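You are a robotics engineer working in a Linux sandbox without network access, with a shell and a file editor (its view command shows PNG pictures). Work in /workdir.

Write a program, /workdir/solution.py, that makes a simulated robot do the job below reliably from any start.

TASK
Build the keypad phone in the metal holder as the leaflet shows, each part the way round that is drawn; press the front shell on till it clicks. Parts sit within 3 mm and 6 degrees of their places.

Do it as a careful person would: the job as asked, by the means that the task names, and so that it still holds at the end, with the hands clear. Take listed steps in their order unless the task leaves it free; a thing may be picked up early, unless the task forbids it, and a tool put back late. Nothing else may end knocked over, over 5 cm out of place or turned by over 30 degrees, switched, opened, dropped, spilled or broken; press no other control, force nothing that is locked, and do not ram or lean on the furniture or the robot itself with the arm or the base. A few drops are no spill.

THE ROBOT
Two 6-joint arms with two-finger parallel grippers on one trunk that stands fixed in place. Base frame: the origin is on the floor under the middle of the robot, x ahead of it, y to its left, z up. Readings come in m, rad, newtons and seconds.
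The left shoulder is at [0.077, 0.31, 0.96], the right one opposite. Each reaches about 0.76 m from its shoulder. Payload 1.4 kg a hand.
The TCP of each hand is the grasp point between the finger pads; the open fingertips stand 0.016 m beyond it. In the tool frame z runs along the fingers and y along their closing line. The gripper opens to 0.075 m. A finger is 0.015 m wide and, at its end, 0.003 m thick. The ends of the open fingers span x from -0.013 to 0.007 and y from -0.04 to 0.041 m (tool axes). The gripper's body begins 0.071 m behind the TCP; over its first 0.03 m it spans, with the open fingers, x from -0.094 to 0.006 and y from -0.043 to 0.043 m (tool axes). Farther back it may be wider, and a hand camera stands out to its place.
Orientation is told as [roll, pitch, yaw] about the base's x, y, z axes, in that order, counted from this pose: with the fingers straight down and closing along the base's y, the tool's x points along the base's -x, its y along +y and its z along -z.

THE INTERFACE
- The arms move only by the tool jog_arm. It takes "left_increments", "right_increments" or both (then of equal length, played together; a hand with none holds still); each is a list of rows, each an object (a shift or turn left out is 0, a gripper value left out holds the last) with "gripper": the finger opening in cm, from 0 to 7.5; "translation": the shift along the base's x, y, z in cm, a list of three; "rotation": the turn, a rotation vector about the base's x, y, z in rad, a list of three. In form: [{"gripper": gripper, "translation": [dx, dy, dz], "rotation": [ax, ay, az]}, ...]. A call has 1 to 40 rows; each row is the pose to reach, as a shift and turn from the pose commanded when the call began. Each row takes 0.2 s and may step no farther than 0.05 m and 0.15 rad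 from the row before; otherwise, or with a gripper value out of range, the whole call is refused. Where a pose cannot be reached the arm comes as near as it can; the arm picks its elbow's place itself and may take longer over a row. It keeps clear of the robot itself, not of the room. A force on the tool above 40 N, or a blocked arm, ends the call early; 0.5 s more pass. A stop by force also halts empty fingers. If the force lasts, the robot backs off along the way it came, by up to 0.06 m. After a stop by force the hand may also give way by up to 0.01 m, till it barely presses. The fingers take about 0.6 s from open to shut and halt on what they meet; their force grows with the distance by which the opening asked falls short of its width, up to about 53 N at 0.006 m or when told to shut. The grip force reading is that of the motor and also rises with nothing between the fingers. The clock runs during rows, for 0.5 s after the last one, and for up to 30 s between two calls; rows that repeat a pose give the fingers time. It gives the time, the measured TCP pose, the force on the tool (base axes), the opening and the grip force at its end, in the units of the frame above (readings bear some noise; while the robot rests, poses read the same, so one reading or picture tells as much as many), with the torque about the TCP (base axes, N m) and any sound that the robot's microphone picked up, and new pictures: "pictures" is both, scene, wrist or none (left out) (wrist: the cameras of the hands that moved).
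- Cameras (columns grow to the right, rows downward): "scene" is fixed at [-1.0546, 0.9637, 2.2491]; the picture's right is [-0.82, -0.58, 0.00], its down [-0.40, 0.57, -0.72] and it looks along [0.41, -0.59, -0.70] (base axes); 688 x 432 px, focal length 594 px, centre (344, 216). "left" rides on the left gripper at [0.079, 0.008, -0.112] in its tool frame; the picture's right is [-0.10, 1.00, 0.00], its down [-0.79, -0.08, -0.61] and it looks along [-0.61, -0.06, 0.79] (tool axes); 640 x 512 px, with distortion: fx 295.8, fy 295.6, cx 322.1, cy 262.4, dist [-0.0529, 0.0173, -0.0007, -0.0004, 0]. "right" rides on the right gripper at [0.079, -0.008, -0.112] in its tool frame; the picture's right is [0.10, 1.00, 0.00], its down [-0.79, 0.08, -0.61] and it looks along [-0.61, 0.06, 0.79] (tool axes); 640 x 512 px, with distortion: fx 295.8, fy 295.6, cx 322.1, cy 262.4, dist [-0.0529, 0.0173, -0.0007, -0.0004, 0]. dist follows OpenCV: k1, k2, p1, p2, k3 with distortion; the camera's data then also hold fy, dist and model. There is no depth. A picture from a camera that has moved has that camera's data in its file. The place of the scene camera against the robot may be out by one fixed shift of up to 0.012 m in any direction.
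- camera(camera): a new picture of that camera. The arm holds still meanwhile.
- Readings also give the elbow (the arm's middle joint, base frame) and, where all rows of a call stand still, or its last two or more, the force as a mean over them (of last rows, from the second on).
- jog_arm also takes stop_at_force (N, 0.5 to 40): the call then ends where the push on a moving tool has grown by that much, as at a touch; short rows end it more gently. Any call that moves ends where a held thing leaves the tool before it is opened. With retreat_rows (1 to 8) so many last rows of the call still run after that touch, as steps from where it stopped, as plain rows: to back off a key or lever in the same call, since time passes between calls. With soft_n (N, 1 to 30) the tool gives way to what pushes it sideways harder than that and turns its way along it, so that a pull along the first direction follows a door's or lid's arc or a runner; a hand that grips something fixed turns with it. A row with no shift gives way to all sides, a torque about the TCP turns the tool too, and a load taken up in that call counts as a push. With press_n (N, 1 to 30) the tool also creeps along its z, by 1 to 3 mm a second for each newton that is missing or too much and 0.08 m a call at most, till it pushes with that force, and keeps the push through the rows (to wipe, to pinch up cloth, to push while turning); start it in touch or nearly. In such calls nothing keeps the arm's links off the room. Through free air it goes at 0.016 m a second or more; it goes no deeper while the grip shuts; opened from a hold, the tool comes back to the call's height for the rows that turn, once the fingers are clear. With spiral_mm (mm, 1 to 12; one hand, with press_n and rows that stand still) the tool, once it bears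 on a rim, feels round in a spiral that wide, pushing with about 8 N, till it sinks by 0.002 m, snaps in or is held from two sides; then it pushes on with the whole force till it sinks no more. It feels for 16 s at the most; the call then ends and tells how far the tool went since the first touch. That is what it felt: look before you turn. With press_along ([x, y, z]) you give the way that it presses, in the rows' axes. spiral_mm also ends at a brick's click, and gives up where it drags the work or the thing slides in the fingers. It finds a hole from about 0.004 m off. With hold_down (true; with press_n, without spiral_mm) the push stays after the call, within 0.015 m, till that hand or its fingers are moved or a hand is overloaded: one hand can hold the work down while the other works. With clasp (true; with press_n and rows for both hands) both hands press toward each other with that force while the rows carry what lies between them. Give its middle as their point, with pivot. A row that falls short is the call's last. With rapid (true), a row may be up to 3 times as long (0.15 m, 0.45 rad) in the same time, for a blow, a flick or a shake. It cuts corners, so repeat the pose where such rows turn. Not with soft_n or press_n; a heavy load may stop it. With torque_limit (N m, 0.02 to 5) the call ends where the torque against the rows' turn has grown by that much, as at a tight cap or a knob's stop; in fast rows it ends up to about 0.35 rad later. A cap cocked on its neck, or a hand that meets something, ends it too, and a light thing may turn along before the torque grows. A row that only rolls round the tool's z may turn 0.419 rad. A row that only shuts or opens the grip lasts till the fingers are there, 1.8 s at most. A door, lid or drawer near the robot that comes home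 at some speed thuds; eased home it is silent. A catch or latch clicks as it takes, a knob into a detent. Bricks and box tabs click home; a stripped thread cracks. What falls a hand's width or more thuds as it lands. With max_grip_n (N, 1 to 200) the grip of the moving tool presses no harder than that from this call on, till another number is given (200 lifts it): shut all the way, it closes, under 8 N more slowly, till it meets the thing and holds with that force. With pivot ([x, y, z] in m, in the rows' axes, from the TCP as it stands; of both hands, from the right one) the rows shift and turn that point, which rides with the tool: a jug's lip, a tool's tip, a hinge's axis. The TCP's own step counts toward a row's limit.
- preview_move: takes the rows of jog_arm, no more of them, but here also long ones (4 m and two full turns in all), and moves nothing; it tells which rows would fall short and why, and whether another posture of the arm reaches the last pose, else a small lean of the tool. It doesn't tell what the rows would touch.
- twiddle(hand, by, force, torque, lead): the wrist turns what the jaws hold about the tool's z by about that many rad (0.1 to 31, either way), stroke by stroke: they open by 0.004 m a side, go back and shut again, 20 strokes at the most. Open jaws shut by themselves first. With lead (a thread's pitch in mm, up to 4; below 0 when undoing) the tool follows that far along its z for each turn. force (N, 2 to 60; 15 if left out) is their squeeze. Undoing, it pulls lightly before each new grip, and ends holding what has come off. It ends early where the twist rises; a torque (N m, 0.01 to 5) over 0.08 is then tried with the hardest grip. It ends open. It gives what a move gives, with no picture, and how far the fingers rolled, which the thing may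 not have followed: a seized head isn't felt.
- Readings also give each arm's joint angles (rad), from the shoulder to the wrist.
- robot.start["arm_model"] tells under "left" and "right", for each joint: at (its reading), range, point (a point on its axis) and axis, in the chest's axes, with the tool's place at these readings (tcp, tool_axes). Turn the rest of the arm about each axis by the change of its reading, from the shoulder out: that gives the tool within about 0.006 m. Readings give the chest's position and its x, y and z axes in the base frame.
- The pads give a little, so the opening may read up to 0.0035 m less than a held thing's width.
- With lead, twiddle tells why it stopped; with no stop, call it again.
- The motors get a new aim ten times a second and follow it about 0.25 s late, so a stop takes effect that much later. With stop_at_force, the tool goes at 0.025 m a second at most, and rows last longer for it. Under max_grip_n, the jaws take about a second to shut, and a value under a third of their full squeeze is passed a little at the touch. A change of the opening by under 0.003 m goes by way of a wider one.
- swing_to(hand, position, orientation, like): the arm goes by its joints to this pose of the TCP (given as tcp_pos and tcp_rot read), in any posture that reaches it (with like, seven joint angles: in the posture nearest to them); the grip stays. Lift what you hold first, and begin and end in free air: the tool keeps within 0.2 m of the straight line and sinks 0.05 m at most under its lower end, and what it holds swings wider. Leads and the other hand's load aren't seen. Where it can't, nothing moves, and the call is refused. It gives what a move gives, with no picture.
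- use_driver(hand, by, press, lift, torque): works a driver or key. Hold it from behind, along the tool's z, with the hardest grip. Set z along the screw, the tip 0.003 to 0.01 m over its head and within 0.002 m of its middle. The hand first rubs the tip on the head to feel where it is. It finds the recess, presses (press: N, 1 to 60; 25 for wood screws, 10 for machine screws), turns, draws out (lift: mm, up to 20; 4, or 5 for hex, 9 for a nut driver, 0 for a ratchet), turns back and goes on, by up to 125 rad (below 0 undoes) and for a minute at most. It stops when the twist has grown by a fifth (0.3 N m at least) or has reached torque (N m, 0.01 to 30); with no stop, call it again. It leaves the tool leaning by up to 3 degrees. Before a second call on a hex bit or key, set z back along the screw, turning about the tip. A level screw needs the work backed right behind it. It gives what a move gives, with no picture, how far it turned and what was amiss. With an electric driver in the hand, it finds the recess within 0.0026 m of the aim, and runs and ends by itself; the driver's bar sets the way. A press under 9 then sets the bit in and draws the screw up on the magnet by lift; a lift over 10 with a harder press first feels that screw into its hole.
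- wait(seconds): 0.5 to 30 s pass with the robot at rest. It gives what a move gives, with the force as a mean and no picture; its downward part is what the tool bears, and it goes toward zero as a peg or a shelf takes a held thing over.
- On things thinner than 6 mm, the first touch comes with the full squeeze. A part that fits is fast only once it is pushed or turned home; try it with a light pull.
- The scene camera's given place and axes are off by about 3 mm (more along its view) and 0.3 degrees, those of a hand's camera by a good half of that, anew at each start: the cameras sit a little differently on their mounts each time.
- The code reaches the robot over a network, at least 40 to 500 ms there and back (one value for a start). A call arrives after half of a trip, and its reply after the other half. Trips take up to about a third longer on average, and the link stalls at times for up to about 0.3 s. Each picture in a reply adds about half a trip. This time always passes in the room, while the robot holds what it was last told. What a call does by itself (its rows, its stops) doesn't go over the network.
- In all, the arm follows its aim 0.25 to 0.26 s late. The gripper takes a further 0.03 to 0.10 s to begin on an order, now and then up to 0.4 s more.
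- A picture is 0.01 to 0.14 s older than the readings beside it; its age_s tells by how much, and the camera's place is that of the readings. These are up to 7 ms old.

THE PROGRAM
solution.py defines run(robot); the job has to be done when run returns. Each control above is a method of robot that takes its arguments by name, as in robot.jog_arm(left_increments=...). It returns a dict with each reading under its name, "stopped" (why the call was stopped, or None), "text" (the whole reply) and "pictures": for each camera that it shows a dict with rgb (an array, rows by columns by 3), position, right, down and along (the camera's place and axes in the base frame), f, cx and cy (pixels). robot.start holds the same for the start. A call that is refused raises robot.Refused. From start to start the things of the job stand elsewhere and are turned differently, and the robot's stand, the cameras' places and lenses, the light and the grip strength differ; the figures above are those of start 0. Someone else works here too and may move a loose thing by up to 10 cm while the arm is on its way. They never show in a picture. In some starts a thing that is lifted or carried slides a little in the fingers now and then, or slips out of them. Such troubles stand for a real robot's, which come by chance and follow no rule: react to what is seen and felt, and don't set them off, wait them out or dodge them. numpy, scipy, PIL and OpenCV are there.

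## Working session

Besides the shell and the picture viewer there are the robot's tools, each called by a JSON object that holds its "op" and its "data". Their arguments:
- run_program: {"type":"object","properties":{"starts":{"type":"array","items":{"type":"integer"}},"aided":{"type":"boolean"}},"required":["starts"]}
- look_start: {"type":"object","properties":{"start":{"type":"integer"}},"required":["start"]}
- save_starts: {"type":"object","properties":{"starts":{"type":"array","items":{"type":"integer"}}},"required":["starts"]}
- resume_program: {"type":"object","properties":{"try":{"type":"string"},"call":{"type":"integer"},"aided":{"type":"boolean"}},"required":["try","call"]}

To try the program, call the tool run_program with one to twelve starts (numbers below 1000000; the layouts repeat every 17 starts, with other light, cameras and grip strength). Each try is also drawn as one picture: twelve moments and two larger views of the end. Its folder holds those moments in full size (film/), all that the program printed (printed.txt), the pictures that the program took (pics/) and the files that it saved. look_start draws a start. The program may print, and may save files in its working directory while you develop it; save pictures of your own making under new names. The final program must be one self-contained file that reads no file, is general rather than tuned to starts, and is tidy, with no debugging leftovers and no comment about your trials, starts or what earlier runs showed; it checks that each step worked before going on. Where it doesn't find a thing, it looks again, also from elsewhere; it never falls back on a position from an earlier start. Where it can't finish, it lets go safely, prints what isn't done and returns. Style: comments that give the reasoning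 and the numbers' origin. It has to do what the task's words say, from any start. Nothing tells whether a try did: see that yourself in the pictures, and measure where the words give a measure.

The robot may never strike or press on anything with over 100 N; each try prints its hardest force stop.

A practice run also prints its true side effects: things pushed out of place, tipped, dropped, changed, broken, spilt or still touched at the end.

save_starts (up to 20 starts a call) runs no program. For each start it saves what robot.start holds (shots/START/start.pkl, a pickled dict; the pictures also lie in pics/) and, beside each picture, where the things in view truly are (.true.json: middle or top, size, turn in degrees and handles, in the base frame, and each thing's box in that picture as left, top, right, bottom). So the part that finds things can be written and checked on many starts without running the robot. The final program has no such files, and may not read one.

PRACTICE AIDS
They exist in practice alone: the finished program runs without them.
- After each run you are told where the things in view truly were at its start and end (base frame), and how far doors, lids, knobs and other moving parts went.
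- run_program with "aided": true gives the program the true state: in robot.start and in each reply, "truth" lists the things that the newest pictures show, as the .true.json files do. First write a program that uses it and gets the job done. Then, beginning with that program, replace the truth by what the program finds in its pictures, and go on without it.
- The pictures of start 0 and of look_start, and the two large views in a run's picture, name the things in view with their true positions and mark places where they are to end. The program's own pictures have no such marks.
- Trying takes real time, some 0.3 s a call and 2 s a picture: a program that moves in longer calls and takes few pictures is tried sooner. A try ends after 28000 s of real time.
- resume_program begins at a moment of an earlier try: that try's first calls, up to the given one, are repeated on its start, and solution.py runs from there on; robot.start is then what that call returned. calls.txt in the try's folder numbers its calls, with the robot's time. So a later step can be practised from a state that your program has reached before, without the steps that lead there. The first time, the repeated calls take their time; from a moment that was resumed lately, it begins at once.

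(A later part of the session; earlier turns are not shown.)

{"op": "run_program", "data": {"starts": [135,136,137,138,139,140,141]}}

```text
start 135: the program ran to its end; ended at 334 s after 101 calls; force stops 0; side effects: none; picture: runs/061_start135/film.png
truly, at the start (base frame, m): rear shell middle [0.46, -0.114, 0.758], turned -177.0 degrees; small battery middle [0.401, 0.167, 0.755], turned 92.0 degrees; loudspeaker middle [0.481, 0.17, 0.755], turned 2.0 degrees; torch module middle [0.554, 0.088, 0.755], turned 2.0 degrees; main board middle [0.43, -0.135, 0.754], turned -90.0 degrees; display module middle [0.41, -0.23, 0.754], turned 90.0 degrees; earpiece middle [0.485, -0.23, 0.754], turned -90.0 degrees; keypad middle [0.565, -0.23, 0.756], turned -90.0 degrees; front shell middle [0.574, -0.169, 0.75], turned 93.0 degrees; brown mailer left front ear middle [0.376, -0.555, 0.741], turned to -0.0 degrees (shut 90.0, open 0.0); brown mailer front wall middle [0.375, -0.665, 0.741], turned to 0.0 degrees (shut 90.0, open 0.0); brown mailer left outer wall middle [0.455, -0.545, 0.741], turned to -0.0 degrees (shut 90.0, open 0.0); brown mailer left wall top middle [0.455, -0.512, 0.741], turned to -0.0 degrees (shut 90.0, open 0.0); brown mailer left inner wall middle [0.455, -0.481, 0.741], turned to -0.0 degrees (shut 90.0, open 0.0); brown mailer middle [0.455, -0.665, 0.741], turned -90.0 degrees; mended phone middle [0.455, -0.36, 0.748], turned -86.0 degrees
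truly, at the end (base frame, m): rear shell middle [0.46, -0.116, 0.758], turned -176.0 degrees; small battery middle [0.401, 0.167, 0.755], turned 92.0 degrees; loudspeaker middle [0.481, 0.17, 0.755], turned 2.0 degrees; vibration motor middle [0.591, 0.174, 0.755], turned -88.0 degrees; torch module middle [0.554, 0.088, 0.755], turned 2.0 degrees; main board middle [0.429, -0.137, 0.754], turned -90.0 degrees; display module middle [0.41, -0.23, 0.754], turned 90.0 degrees; earpiece middle [0.485, -0.23, 0.754], turned -90.0 degrees; keypad middle [0.565, -0.23, 0.756], turned -90.0 degrees; front shell middle [0.574, -0.169, 0.75], turned 93.0 degrees; brown mailer left front ear middle [0.376, -0.555, 0.741], turned to -0.0 degrees (shut 90.0, open 0.0); mended phone middle [0.455, -0.36, 0.748], turned -86.0 degrees; brown mailer left inner wall middle [0.455, -0.481, 0.741], turned to -0.0 degrees (shut 90.0, open 0.0); brown mailer left wall top middle [0.455, -0.512, 0.741], turned to -0.0 degrees (shut 90.0, open 0.0); brown mailer left outer wall middle [0.455, -0.545, 0.741], turned to -0.0 degrees (shut 90.0, open 0.0); brown mailer front wall middle [0.375, -0.665, 0.741], turned to 0.0 degrees (shut 90.0, open 0.0)
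truly, parts that move: brown mailer left front ear turns from 90 (shut) to 0 (open) degrees: -0 at the start, -0 to -0 on the way, -0 at the end; brown mailer front wall turns from 90 (shut) to 0 (open) degrees: 0 at the start, 0 to 0 on the way, 0 at the end; brown mailer left outer wall turns from 90 (shut) to 0 (open) degrees: -0 at the start, -0 to -0 on the way, -0 at the end; brown mailer left wall top turns from 90 (shut) to 0 (open) degrees: -0 at the start, -0 to -0 on the way, -0 at the end; brown mailer left inner wall turns from 90 (shut) to 0 (open) degrees: -0 at the start, -0 to -0 on the way, -0 at the end; brown mailer left back ear turns from 90 (shut) to 0 (open) degrees: 0 at the start, 0 to 0 on the way, 0 at the end
Trying again: the fingers do not get down around the rear shell.
Trying again: the main board has come up with the rear shell.
Trying again: the main board has come up with the rear shell.
Giving up: the rear shell is jammed in the main board, and is left rather than forced. Not done: fitting the rear shell, fitting the battery, fitting the torch, fitting the loudspeaker, fitting the motor, fitting the rear camera, fitting the main board, fitting the earpiece, fitting the display, fitting the keypad, fitting the front shell, pressing the front shell on.

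start 136: the program ran to its end; ended at 1160 s after 350 calls; force stops 0; side effects: none; picture: runs/061_start136/film.png
truly, at the start (base frame, m): rear shell middle [0.523, 0.0, 0.758], turned 158.0 degrees; small battery middle [0.386, 0.19, 0.755], turned 89.0 degrees; loudspeaker middle [0.466, 0.189, 0.755], turned -1.0 degrees; rear camera middle [0.521, 0.188, 0.755], turned -91.0 degrees; vibration motor middle [0.576, 0.187, 0.755], turned -91.0 degrees; torch module middle [0.535, 0.102, 0.755], turned -1.0 degrees; main board middle [0.483, -0.125, 0.754], turned -92.0 degrees; display module middle [0.459, -0.219, 0.754], turned 88.0 degrees; earpiece middle [0.534, -0.222, 0.754], turned -92.0 degrees; keypad middle [0.614, -0.225, 0.756], turned -92.0 degrees; front shell middle [0.638, -0.134, 0.75], turned -92.0 degrees; parts rest middle [0.476, 0.143, 0.746], turned -91.0 degrees; brown mailer left front ear middle [0.376, -0.555, 0.741], turned to -0.0 degrees (shut 90.0, open 0.0); brown mailer left inner wall middle [0.455, -0.481, 0.741], turned to -0.0 degrees (shut 90.0, open 0.0); brown mailer left wall top middle [0.455, -0.513, 0.741], turned to -0.0 degrees (shut 90.0, open 0.0); mended phone middle [0.455, -0.36, 0.748], turned -86.0 degrees
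truly, at the end (base frame, m): rear shell middle [0.505, -0.02, 0.756], turned -90.0 degrees; small battery middle [0.482, -0.02, 0.755], turned -90.0 degrees; loudspeaker middle [0.52, -0.02, 0.755], turned 91.0 degrees; rear camera middle [0.538, -0.011, 0.755], turned -89.0 degrees; vibration motor middle [0.538, -0.029, 0.755], turned -80.0 degrees; torch module middle [0.554, -0.02, 0.755], turned 90.0 degrees; main board middle [0.505, -0.02, 0.761], turned -90.0 degrees; display module middle [0.525, -0.02, 0.762], turned -90.0 degrees; earpiece middle [0.555, -0.02, 0.762], turned -90.0 degrees; keypad middle [0.476, -0.021, 0.764], turned -90.0 degrees; front shell middle [0.505, -0.02, 0.761], turned -90.0 degrees; brown mailer left front ear middle [0.376, -0.555, 0.741], turned to -0.0 degrees (shut 90.0, open 0.0); mended phone middle [0.455, -0.36, 0.748], turned -86.0 degrees; brown mailer left inner wall middle [0.455, -0.481, 0.741], turned to -0.0 degrees (shut 90.0, open 0.0); brown mailer left wall top middle [0.455, -0.513, 0.741], turned to -0.0 degrees (shut 90.0, open 0.0); brown mailer left outer wall middle [0.455, -0.545, 0.741], turned to -0.0 degrees (shut 90.0, open 0.0)
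truly, parts that move: brown mailer left front ear turns from 90 (shut) to 0 (open) degrees: -0 at the start, -0 to -0 on the way, -0 at the end; brown mailer left inner wall turns from 90 (shut) to 0 (open) degrees: -0 at the start, -0 to -0 on the way, -0 at the end; brown mailer left wall top turns from 90 (shut) to 0 (open) degrees: -0 at the start, -0 to -0 on the way, -0 at the end; brown mailer left outer wall turns from 90 (shut) to 0 (open) degrees: -0 at the start, -0 to -0 on the way, -0 at the end; brown mailer left back ear turns from 90 (shut) to 0 (open) degrees: 0 at the start, 0 to 0 on the way, 0 at the end; brown mailer front wall turns from 90 (shut) to 0 (open) degrees: 0 at the start, 0 to 0 on the way, 0 at the end
The phone is built, and its front shell has clicked on.

start 137: the program ran to its end; ended at 1341 s after 476 calls; force stops 0; side effects: none; picture: runs/061_start137/film.png
truly, at the start (base frame, m): rear shell middle [0.515, 0.049, 0.76], turned 103.0 degrees; small battery middle [0.421, 0.293, 0.755], turned 90.0 degrees; loudspeaker middle [0.501, 0.293, 0.755], turned 0.0 degrees; rear camera middle [0.556, 0.293, 0.755], turned -90.0 degrees; main board middle [0.421, -0.042, 0.754], turned -94.0 degrees; display module middle [0.394, -0.136, 0.754], turned 86.0 degrees; earpiece middle [0.469, -0.141, 0.754], turned -94.0 degrees; keypad middle [0.549, -0.147, 0.756], turned -94.0 degrees; front shell middle [0.575, -0.056, 0.75], turned -94.0 degrees; parts rest middle [0.497, -0.098, 0.746], turned -94.0 degrees; mended phone middle [0.455, -0.26, 0.748], turned -86.0 degrees; brown mailer left inner wall middle [0.455, -0.381, 0.741], turned to -0.0 degrees (shut 90.0, open 0.0); boxed charger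 middle [0.595, -0.26, 0.749], turned -95.0 degrees; brown mailer left wall top middle [0.455, -0.412, 0.741], turned to -0.0 degrees (shut 90.0, open 0.0); brown mailer left front ear middle [0.376, -0.455, 0.741], turned to -0.0 degrees (shut 90.0, open 0.0); parts rest middle [0.511, 0.248, 0.746], turned -90.0 degrees
truly, at the end (base frame, m): rear shell middle [0.505, 0.08, 0.756], turned -90.0 degrees; main board middle [0.505, 0.08, 0.761], turned -90.0 degrees; display module middle [0.526, 0.079, 0.762], turned -90.0 degrees; keypad middle [0.476, 0.08, 0.764], turned -90.0 degrees; front shell middle [0.505, 0.08, 0.761], turned -90.0 degrees; brown mailer left front ear middle [0.376, -0.455, 0.741], turned to -0.0 degrees (shut 90.0, open 0.0); brown mailer front wall middle [0.375, -0.565, 0.741], turned to 0.0 degrees (shut 90.0, open 0.0); brown mailer left wall top middle [0.455, -0.412, 0.741], turned to -0.0 degrees (shut 90.0, open 0.0); brown mailer left outer wall middle [0.455, -0.445, 0.741], turned to -0.0 degrees (shut 90.0, open 0.0); brown mailer left inner wall middle [0.455, -0.381, 0.741], turned to -0.0 degrees (shut 90.0, open 0.0); brown mailer middle [0.455, -0.565, 0.741], turned -90.0 degrees; mended phone middle [0.455, -0.26, 0.748], turned -86.0 degrees; brown mailer left back ear middle [0.534, -0.455, 0.741], turned to 0.0 degrees (shut 90.0, open 0.0); brown mailer right front ear middle [0.376, -0.675, 0.741], turned to -0.0 degrees (shut 90.0, open 0.0); brown mailer back wall middle [0.536, -0.565, 0.741], turned to -0.0 degrees (shut 90.0, open 0.0); parts rest middle [0.511, 0.248, 0.746], turned -90.0 degrees
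truly, parts that move: brown mailer left inner wall turns from 90 (shut) to 0 (open) degrees: -0 at the start, -0 to -0 on the way, -0 at the end; brown mailer left wall top turns from 90 (shut) to 0 (open) degrees: -0 at the start, -0 to -0 on the way, -0 at the end; brown mailer left front ear turns from 90 (shut) to 0 (open) degrees: -0 at the start, -0 to -0 on the way, -0 at the end; brown mailer front wall turns from 90 (shut) to 0 (open) degrees: 0 at the start, 0 to 0 on the way, 0 at the end; brown mailer left outer wall turns from 90 (shut) to 0 (open) degrees: -0 at the start, -0 to -0 on the way, -0 at the end; brown mailer left back ear turns from 90 (shut) to 0 (open) degrees: 0 at the start, 0 to 0 on the way, 0 at the end; brown mailer right front ear turns from 90 (shut) to 0 (open) degrees: -0 at the start, -0 to -0 on the way, -0 at the end; brown mailer left lid wing turns from 90 (shut) to 0 (open) degrees: 0 at the start, 0 to 0 on the way, 0 at the end
Trying again: the fingers did not close on the rear shell.
Trying again: the rear shell is not where it was.
The phone is built, and its front shell has clicked on.

start 138: the program ran to its end; ended at 829 s after 282 calls; force stops 0; side effects: none; picture: runs/061_start138/film.png
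truly, at the start (base frame, m): rear shell middle [0.445, -0.077, 0.759], turned -68.0 degrees; small battery middle [0.322, 0.137, 0.755], turned 85.0 degrees; loudspeaker middle [0.401, 0.131, 0.755], turned -5.0 degrees; rear camera middle [0.456, 0.126, 0.755], turned -95.0 degrees; vibration motor middle [0.511, 0.122, 0.755], turned -95.0 degrees; torch module middle [0.464, 0.04, 0.755], turned -5.0 degrees; main board middle [0.335, -0.215, 0.754], turned -88.0 degrees; display module middle [0.319, -0.31, 0.754], turned 92.0 degrees; earpiece middle [0.394, -0.307, 0.754], turned -88.0 degrees; keypad middle [0.474, -0.304, 0.756], turned -88.0 degrees; front shell middle [0.49, -0.211, 0.75], turned -88.0 degrees; parts rest middle [0.417, -0.261, 0.746], turned -88.0 degrees; mended phone middle [0.355, -0.41, 0.748], turned -86.0 degrees; boxed charger middle [0.495, -0.41, 0.749], turned -95.0 degrees; brown mailer left inner wall middle [0.355, -0.531, 0.741], turned to -0.0 degrees (shut 90.0, open 0.0); parts rest middle [0.408, 0.085, 0.746], turned -95.0 degrees
truly, at the end (base frame, m): rear shell middle [0.405, -0.07, 0.756], turned -90.0 degrees; small battery middle [0.382, -0.07, 0.755], turned -90.0 degrees; loudspeaker middle [0.42, -0.07, 0.755], turned 90.0 degrees; rear camera middle [0.437, -0.061, 0.755], turned -90.0 degrees; vibration motor middle [0.438, -0.08, 0.755], turned -102.0 degrees; torch module middle [0.454, -0.07, 0.755], turned -90.0 degrees; main board middle [0.405, -0.07, 0.761], turned -90.0 degrees; display module middle [0.426, -0.07, 0.762], turned -90.0 degrees; earpiece middle [0.455, -0.07, 0.762], turned -90.0 degrees; keypad middle [0.376, -0.07, 0.764], turned -90.0 degrees; front shell middle [0.405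, -0.07, 0.761], turned -90.0 degrees; mended phone middle [0.355, -0.41, 0.748], turned -86.0 degrees; brown mailer left inner wall middle [0.355, -0.531, 0.741], turned to -0.0 degrees (shut 90.0, open 0.0); brown mailer left wall top middle [0.355, -0.563, 0.741], turned to -0.0 degrees (shut 90.0, open 0.0); brown mailer left front ear middle [0.276, -0.605, 0.741], turned to -0.0 degrees (shut 90.0, open 0.0); brown mailer left outer wall middle [0.355, -0.595, 0.741], turned to -0.0 degrees (shut 90.0, open 0.0)
truly, parts that move: brown mailer left inner wall turns from 90 (shut) to 0 (open) degrees: -0 at the start, -0 to -0 on the way, -0 at the end; brown mailer left wall top turns from 90 (shut) to 0 (open) degrees: -0 at the start, -0 to -0 on the way, -0 at the end; brown mailer left front ear turns from 90 (shut) to 0 (open) degrees: -0 at the start, -0 to -0 on the way, -0 at the end; brown mailer left outer wall turns from 90 (shut) to 0 (open) degrees: -0 at the start, -0 to -0 on the way, -0 at the end
The phone is built, and its front shell has clicked on.

start 139: the program ran to its end; ended at 277 s after 98 calls; force stops 0; side effects: none; picture: runs/061_start139/film.png
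truly, at the start (base frame, m): rear shell middle [0.346, -0.048, 0.759], turned -3.0 degrees; small battery middle [0.315, 0.24, 0.755], turned 90.0 degrees; loudspeaker middle [0.395, 0.24, 0.755], turned 0.0 degrees; rear camera middle [0.45, 0.24, 0.755], turned -90.0 degrees; vibration motor middle [0.505, 0.24, 0.755], turned -90.0 degrees; torch module middle [0.465, 0.155, 0.755], turned 0.0 degrees; main board middle [0.33, -0.087, 0.754], turned -92.0 degrees; display module middle [0.307, -0.181, 0.754], turned 88.0 degrees; earpiece middle [0.382, -0.183, 0.754], turned -92.0 degrees; keypad middle [0.462, -0.186, 0.756], turned -92.0 degrees; front shell middle [0.485, -0.095, 0.75], turned -92.0 degrees; parts rest middle [0.405, 0.195, 0.746], turned -90.0 degrees; brown mailer left front ear middle [0.276, -0.505, 0.741], turned to -0.0 degrees (shut 90.0, open 0.0); brown mailer left wall top middle [0.355, -0.463, 0.741], turned to -0.0 degrees (shut 90.0, open 0.0); brown mailer left inner wall middle [0.355, -0.431, 0.741], turned to -0.0 degrees (shut 90.0, open 0.0); brown mailer left outer wall middle [0.355, -0.495, 0.741], turned to -0.0 degrees (shut 90.0, open 0.0)
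truly, at the end (base frame, m): rear shell middle [0.342, -0.048, 0.76], turned -6.0 degrees; small battery middle [0.315, 0.24, 0.755], turned 90.0 degrees; loudspeaker middle [0.395, 0.24, 0.755], turned 0.0 degrees; rear camera middle [0.45, 0.24, 0.755], turned -90.0 degrees; vibration motor middle [0.505, 0.24, 0.755], turned -90.0 degrees; torch module middle [0.465, 0.155, 0.755], turned 0.0 degrees; main board middle [0.323, -0.086, 0.755], turned -95.0 degrees; display module middle [0.307, -0.181, 0.754], turned 88.0 degrees; earpiece middle [0.382, -0.183, 0.754], turned -92.0 degrees; keypad middle [0.462, -0.186, 0.756], turned -92.0 degrees; front shell middle [0.485, -0.094, 0.75], turned -92.0 degrees; brown mailer left inner wall middle [0.355, -0.431, 0.741], turned to -0.0 degrees (shut 90.0, open 0.0); brown mailer left front ear middle [0.276, -0.505, 0.741], turned to -0.0 degrees (shut 90.0, open 0.0); brown mailer left wall top middle [0.355, -0.463, 0.741], turned to -0.0 degrees (shut 90.0, open 0.0); brown mailer left outer wall middle [0.355, -0.495, 0.741], turned to -0.0 degrees (shut 90.0, open 0.0); mended phone middle [0.355, -0.31, 0.748], turned -86.0 degrees
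truly, parts that move: brown mailer left front ear turns from 90 (shut) to 0 (open) degrees: -0 at the start, -0 to -0 on the way, -0 at the end; brown mailer left wall top turns from 90 (shut) to 0 (open) degrees: -0 at the start, -0 to -0 on the way, -0 at the end; brown mailer left inner wall turns from 90 (shut) to 0 (open) degrees: -0 at the start, -0 to -0 on the way, -0 at the end; brown mailer left outer wall turns from 90 (shut) to 0 (open) degrees: -0 at the start, -0 to -0 on the way, -0 at the end; brown mailer left back ear turns from 90 (shut) to 0 (open) degrees: 0 at the start, 0 to 0 on the way, 0 at the end
Trying again: stopped in row 1 (right hand): the held thing left the tool; the commanded pose is now the measured one.
Trying again: the rear shell is not where it was.
Trying again: the main board has come up with the rear shell.
Trying again: the main board has come up with the rear shell.
Giving up: the rear shell is jammed in the main board, and is left rather than forced. Not done: fitting the rear shell, fitting the battery, fitting the torch, fitting the loudspeaker, fitting the motor, fitting the rear camera, fitting the main board, fitting the earpiece, fitting the display, fitting the keypad, fitting the front shell, pressing the front shell on.

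start 140: the program ran to its end; ended at 1043 s after 337 calls; force stops 0; side effects: none; picture: runs/061_start140/film.png
truly, at the start (base frame, m): rear shell middle [0.429, -0.018, 0.755], turned 91.0 degrees; small battery middle [0.281, 0.238, 0.755], turned 87.0 degrees; loudspeaker middle [0.361, 0.235, 0.755], turned -3.0 degrees; rear camera middle [0.416, 0.232, 0.755], turned -93.0 degrees; vibration motor middle [0.471, 0.23, 0.755], turned -93.0 degrees; torch module middle [0.428, 0.147, 0.755], turned -3.0 degrees; main board middle [0.354, -0.103, 0.754], turned -97.0 degrees; display module middle [0.322, -0.195, 0.754], turned 83.0 degrees; earpiece middle [0.396, -0.205, 0.754], turned -97.0 degrees; keypad middle [0.476, -0.215, 0.756], turned -97.0 degrees; front shell middle [0.507, -0.126, 0.75], turned -97.0 degrees; parts rest middle [0.427, -0.163, 0.746], turned -97.0 degrees; mended phone middle [0.355, -0.31, 0.748], turned -86.0 degrees; boxed charger middle [0.495, -0.31, 0.749], turned -95.0 degrees; parts rest middle [0.369, 0.189, 0.746], turned -93.0 degrees; brown mailer left inner wall middle [0.355, -0.431, 0.741], turned to -0.0 degrees (shut 90.0, open 0.0)
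truly, at the end (base frame, m): rear shell middle [0.405, 0.03, 0.756], turned -90.0 degrees; main board middle [0.406, 0.03, 0.761], turned -90.0 degrees; display module middle [0.426, 0.03, 0.762], turned -90.0 degrees; earpiece middle [0.455, 0.031, 0.762], turned -90.0 degrees; keypad middle [0.377, 0.03, 0.764], turned -90.0 degrees; front shell middle [0.405, 0.03, 0.761], turned -90.0 degrees; brown mailer left front ear middle [0.276, -0.505, 0.741], turned to -0.0 degrees (shut 90.0, open 0.0); brown mailer left inner wall middle [0.355, -0.431, 0.741], turned to -0.0 degrees (shut 90.0, open 0.0); brown mailer left wall top middle [0.355, -0.462, 0.741], turned to -0.0 degrees (shut 90.0, open 0.0); brown mailer left outer wall middle [0.355, -0.495, 0.741], turned to -0.0 degrees (shut 90.0, open 0.0); mended phone middle [0.355, -0.31, 0.748], turned -86.0 degrees; brown mailer left back ear middle [0.434, -0.505, 0.741], turned to 0.0 degrees (shut 90.0, open 0.0); brown mailer front wall middle [0.275, -0.615, 0.741], turned to 0.0 degrees (shut 90.0, open 0.0); brown mailer middle [0.355, -0.615, 0.741], turned -90.0 degrees; boxed charger middle [0.495, -0.31, 0.749], turned -95.0 degrees; brown mailer back wall middle [0.436, -0.615, 0.741], turned to -0.0 degrees (shut 90.0, open 0.0)
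truly, parts that move: brown mailer left inner wall turns from 90 (shut) to 0 (open) degrees: -0 at the start, -0 to -0 on the way, -0 at the end; brown mailer left front ear turns from 90 (shut) to 0 (open) degrees: -0 at the start, -0 to -0 on the way, -0 at the end; brown mailer left wall top turns from 90 (shut) to 0 (open) degrees: -0 at the start, -0 to -0 on the way, -0 at the end; brown mailer left outer wall turns from 90 (shut) to 0 (open) degrees: -0 at the start, -0 to -0 on the way, -0 at the end; brown mailer left back ear turns from 90 (shut) to 0 (open) degrees: 0 at the start, 0 to 0 on the way, 0 at the end; brown mailer front wall turns from 90 (shut) to 0 (open) degrees: 0 at the start, 0 to 0 on the way, 0 at the end; brown mailer left lid wing turns from 90 (shut) to 0 (open) degrees: 0 at the start, 0 to 0 on the way, 0 at the end; brown mailer back wall turns from 90 (shut) to 0 (open) degrees: -0 at the start, -0 to -0 on the way, -0 at the end
Trying again: the battery is not where it was.
Trying again: the loudspeaker sits too deep in the fingers.
The phone is built, and its front shell has clicked on.

start 141: the program ran to its end; ended at 887 s after 311 calls; force stops 0; side effects: none; picture: runs/061_start141/film.png
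truly, at the start (base frame, m): rear shell middle [0.395, 0.026, 0.759], turned -18.0 degrees; small battery middle [0.344, 0.168, 0.755], turned 93.0 degrees; loudspeaker middle [0.424, 0.172, 0.755], turned 3.0 degrees; rear camera middle [0.479, 0.175, 0.755], turned -87.0 degrees; vibration motor middle [0.534, 0.178, 0.755], turned -87.0 degrees; torch module middle [0.499, 0.091, 0.755], turned 3.0 degrees; main board middle [0.389, -0.163, 0.754], turned -88.0 degrees; display module middle [0.371, -0.259, 0.754], turned 92.0 degrees; earpiece middle [0.446, -0.257, 0.754], turned -88.0 degrees; keypad middle [0.526, -0.255, 0.756], turned -88.0 degrees; front shell middle [0.519, -0.149, 0.75], turned 97.0 degrees; brown mailer left front ear middle [0.326, -0.555, 0.741], turned to -0.0 degrees (shut 90.0, open 0.0); parts rest middle [0.437, 0.128, 0.746], turned -87.0 degrees; brown mailer left inner wall middle [0.405, -0.481, 0.741], turned to -0.0 degrees (shut 90.0, open 0.0); brown mailer left wall top middle [0.405, -0.513, 0.741], turned to -0.0 degrees (shut 90.0, open 0.0); brown mailer left outer wall middle [0.405, -0.545, 0.741], turned to -0.0 degrees (shut 90.0, open 0.0)
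truly, at the end (base frame, m): rear shell middle [0.455, -0.02, 0.756], turned -90.0 degrees; main board middle [0.455, -0.02, 0.761], turned -90.0 degrees; display module middle [0.476, -0.02, 0.762], turned -90.0 degrees; keypad middle [0.426, -0.02, 0.764], turned -90.0 degrees; front shell middle [0.455, -0.02, 0.761], turned -90.0 degrees; mended phone middle [0.405, -0.36, 0.748], turned -86.0 degrees; brown mailer left front ear middle [0.326, -0.555, 0.741], turned to -0.0 degrees (shut 90.0, open 0.0); brown mailer left inner wall middle [0.405, -0.481, 0.741], turned to -0.0 degrees (shut 90.0, open 0.0); brown mailer left wall top middle [0.405, -0.513, 0.741], turned to -0.0 degrees (shut 90.0, open 0.0); brown mailer left outer wall middle [0.405, -0.545, 0.741], turned to -0.0 degrees (shut 90.0, open 0.0); brown mailer front wall middle [0.325, -0.665, 0.741], turned to 0.0 degrees (shut 90.0, open 0.0); brown mailer left back ear middle [0.484, -0.555, 0.741], turned to 0.0 degrees (shut 90.0, open 0.0); brown mailer middle [0.405, -0.665, 0.741], turned -90.0 degrees; boxed charger middle [0.545, -0.36, 0.749], turned -95.0 degrees; parts rest middle [0.47, -0.211, 0.746], turned -88.0 degrees; brown mailer back wall middle [0.486, -0.665, 0.741], turned to -0.0 degrees (shut 90.0, open 0.0)
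truly, parts that move: brown mailer left front ear turns from 90 (shut) to 0 (open) degrees: -0 at the start, -0 to -0 on the way, -0 at the end; brown mailer left inner wall turns from 90 (shut) to 0 (open) degrees: -0 at the start, -0 to -0 on the way, -0 at the end; brown mailer left wall top turns from 90 (shut) to 0 (open) degrees: -0 at the start, -0 to -0 on the way, -0 at the end; brown mailer left outer wall turns from 90 (shut) to 0 (open) degrees: -0 at the start, -0 to -0 on the way, -0 at the end; brown mailer front wall turns from 90 (shut) to 0 (open) degrees: 0 at the start, 0 to 0 on the way, 0 at the end; brown mailer left back ear turns from 90 (shut) to 0 (open) degrees: 0 at the start, 0 to 0 on the way, 0 at the end; brown mailer back wall turns from 90 (shut) to 0 (open) degrees: -0 at the start, -0 to -0 on the way, -0 at the end
The phone is built, and its front shell has clicked on.
```

```bash
cd /workdir; ls; wc -l solution.py; ls -t | head; ls dev src
```

```text
dev
pics
runs
shots
solution.py
src
start0
1947 solution.py
runs
solution.py
dev
src
shots
pics
start0
dev:
addon.py
an11.py
an11b.py
an11c.py
an12.py
an13.py
an13b.py
an13c.py
an14.py
an7.py
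ba.py
ba2.pkl
base0.py
calls.py
dbg.py
e1.py
ed.py
eng0.py
fitfinger.py
fitrear.py
jt.py
kin.py
layouts.json
layouts.py
look.py
main.py
mk.sh
mont.py
nt.sh
old.py
ov.py
pics.py
prof.py
replay.py
seekall.sh
t1.py
t_bar.py
t_bend.py
t_cmd.py
t_col.py
t_creep.py
t_crop.py
t_cue.py
t_elbow.py
t_fz.py
t_held.py
t_hold.py
t_land.py
t_len.py
t_model.py
t_plan.py
t_pop.py
t_rel.py
t_seat.py
t_seek.py
t_seek2.py
t_servo.py
t_small.py
t_stands.py
t_strain.py
t_survey.py
t_tint.py
t_tip.py
t_track.py
t_var.py
t_view.py
t_z.py
util.py
x_e.py
x_e1.py
x_e2.py
x_e3.py
x_e4.py
x_first.py
x_glide.py
x_hyst.py
x_lib.py
x_moved.py
x_oldstrain.py
x_only.py
x_peel.py
x_peel2.py
x_plan.py
x_pull.py
x_snap.py
x_stop.py
x_tap.py
x_tap_.py
x_two.py
x_upto.py

src:
a_geometry.py
b_shapes.py
c_vision.py
d_arm.py
e_world.py
f_plan.py
g_job.py
```

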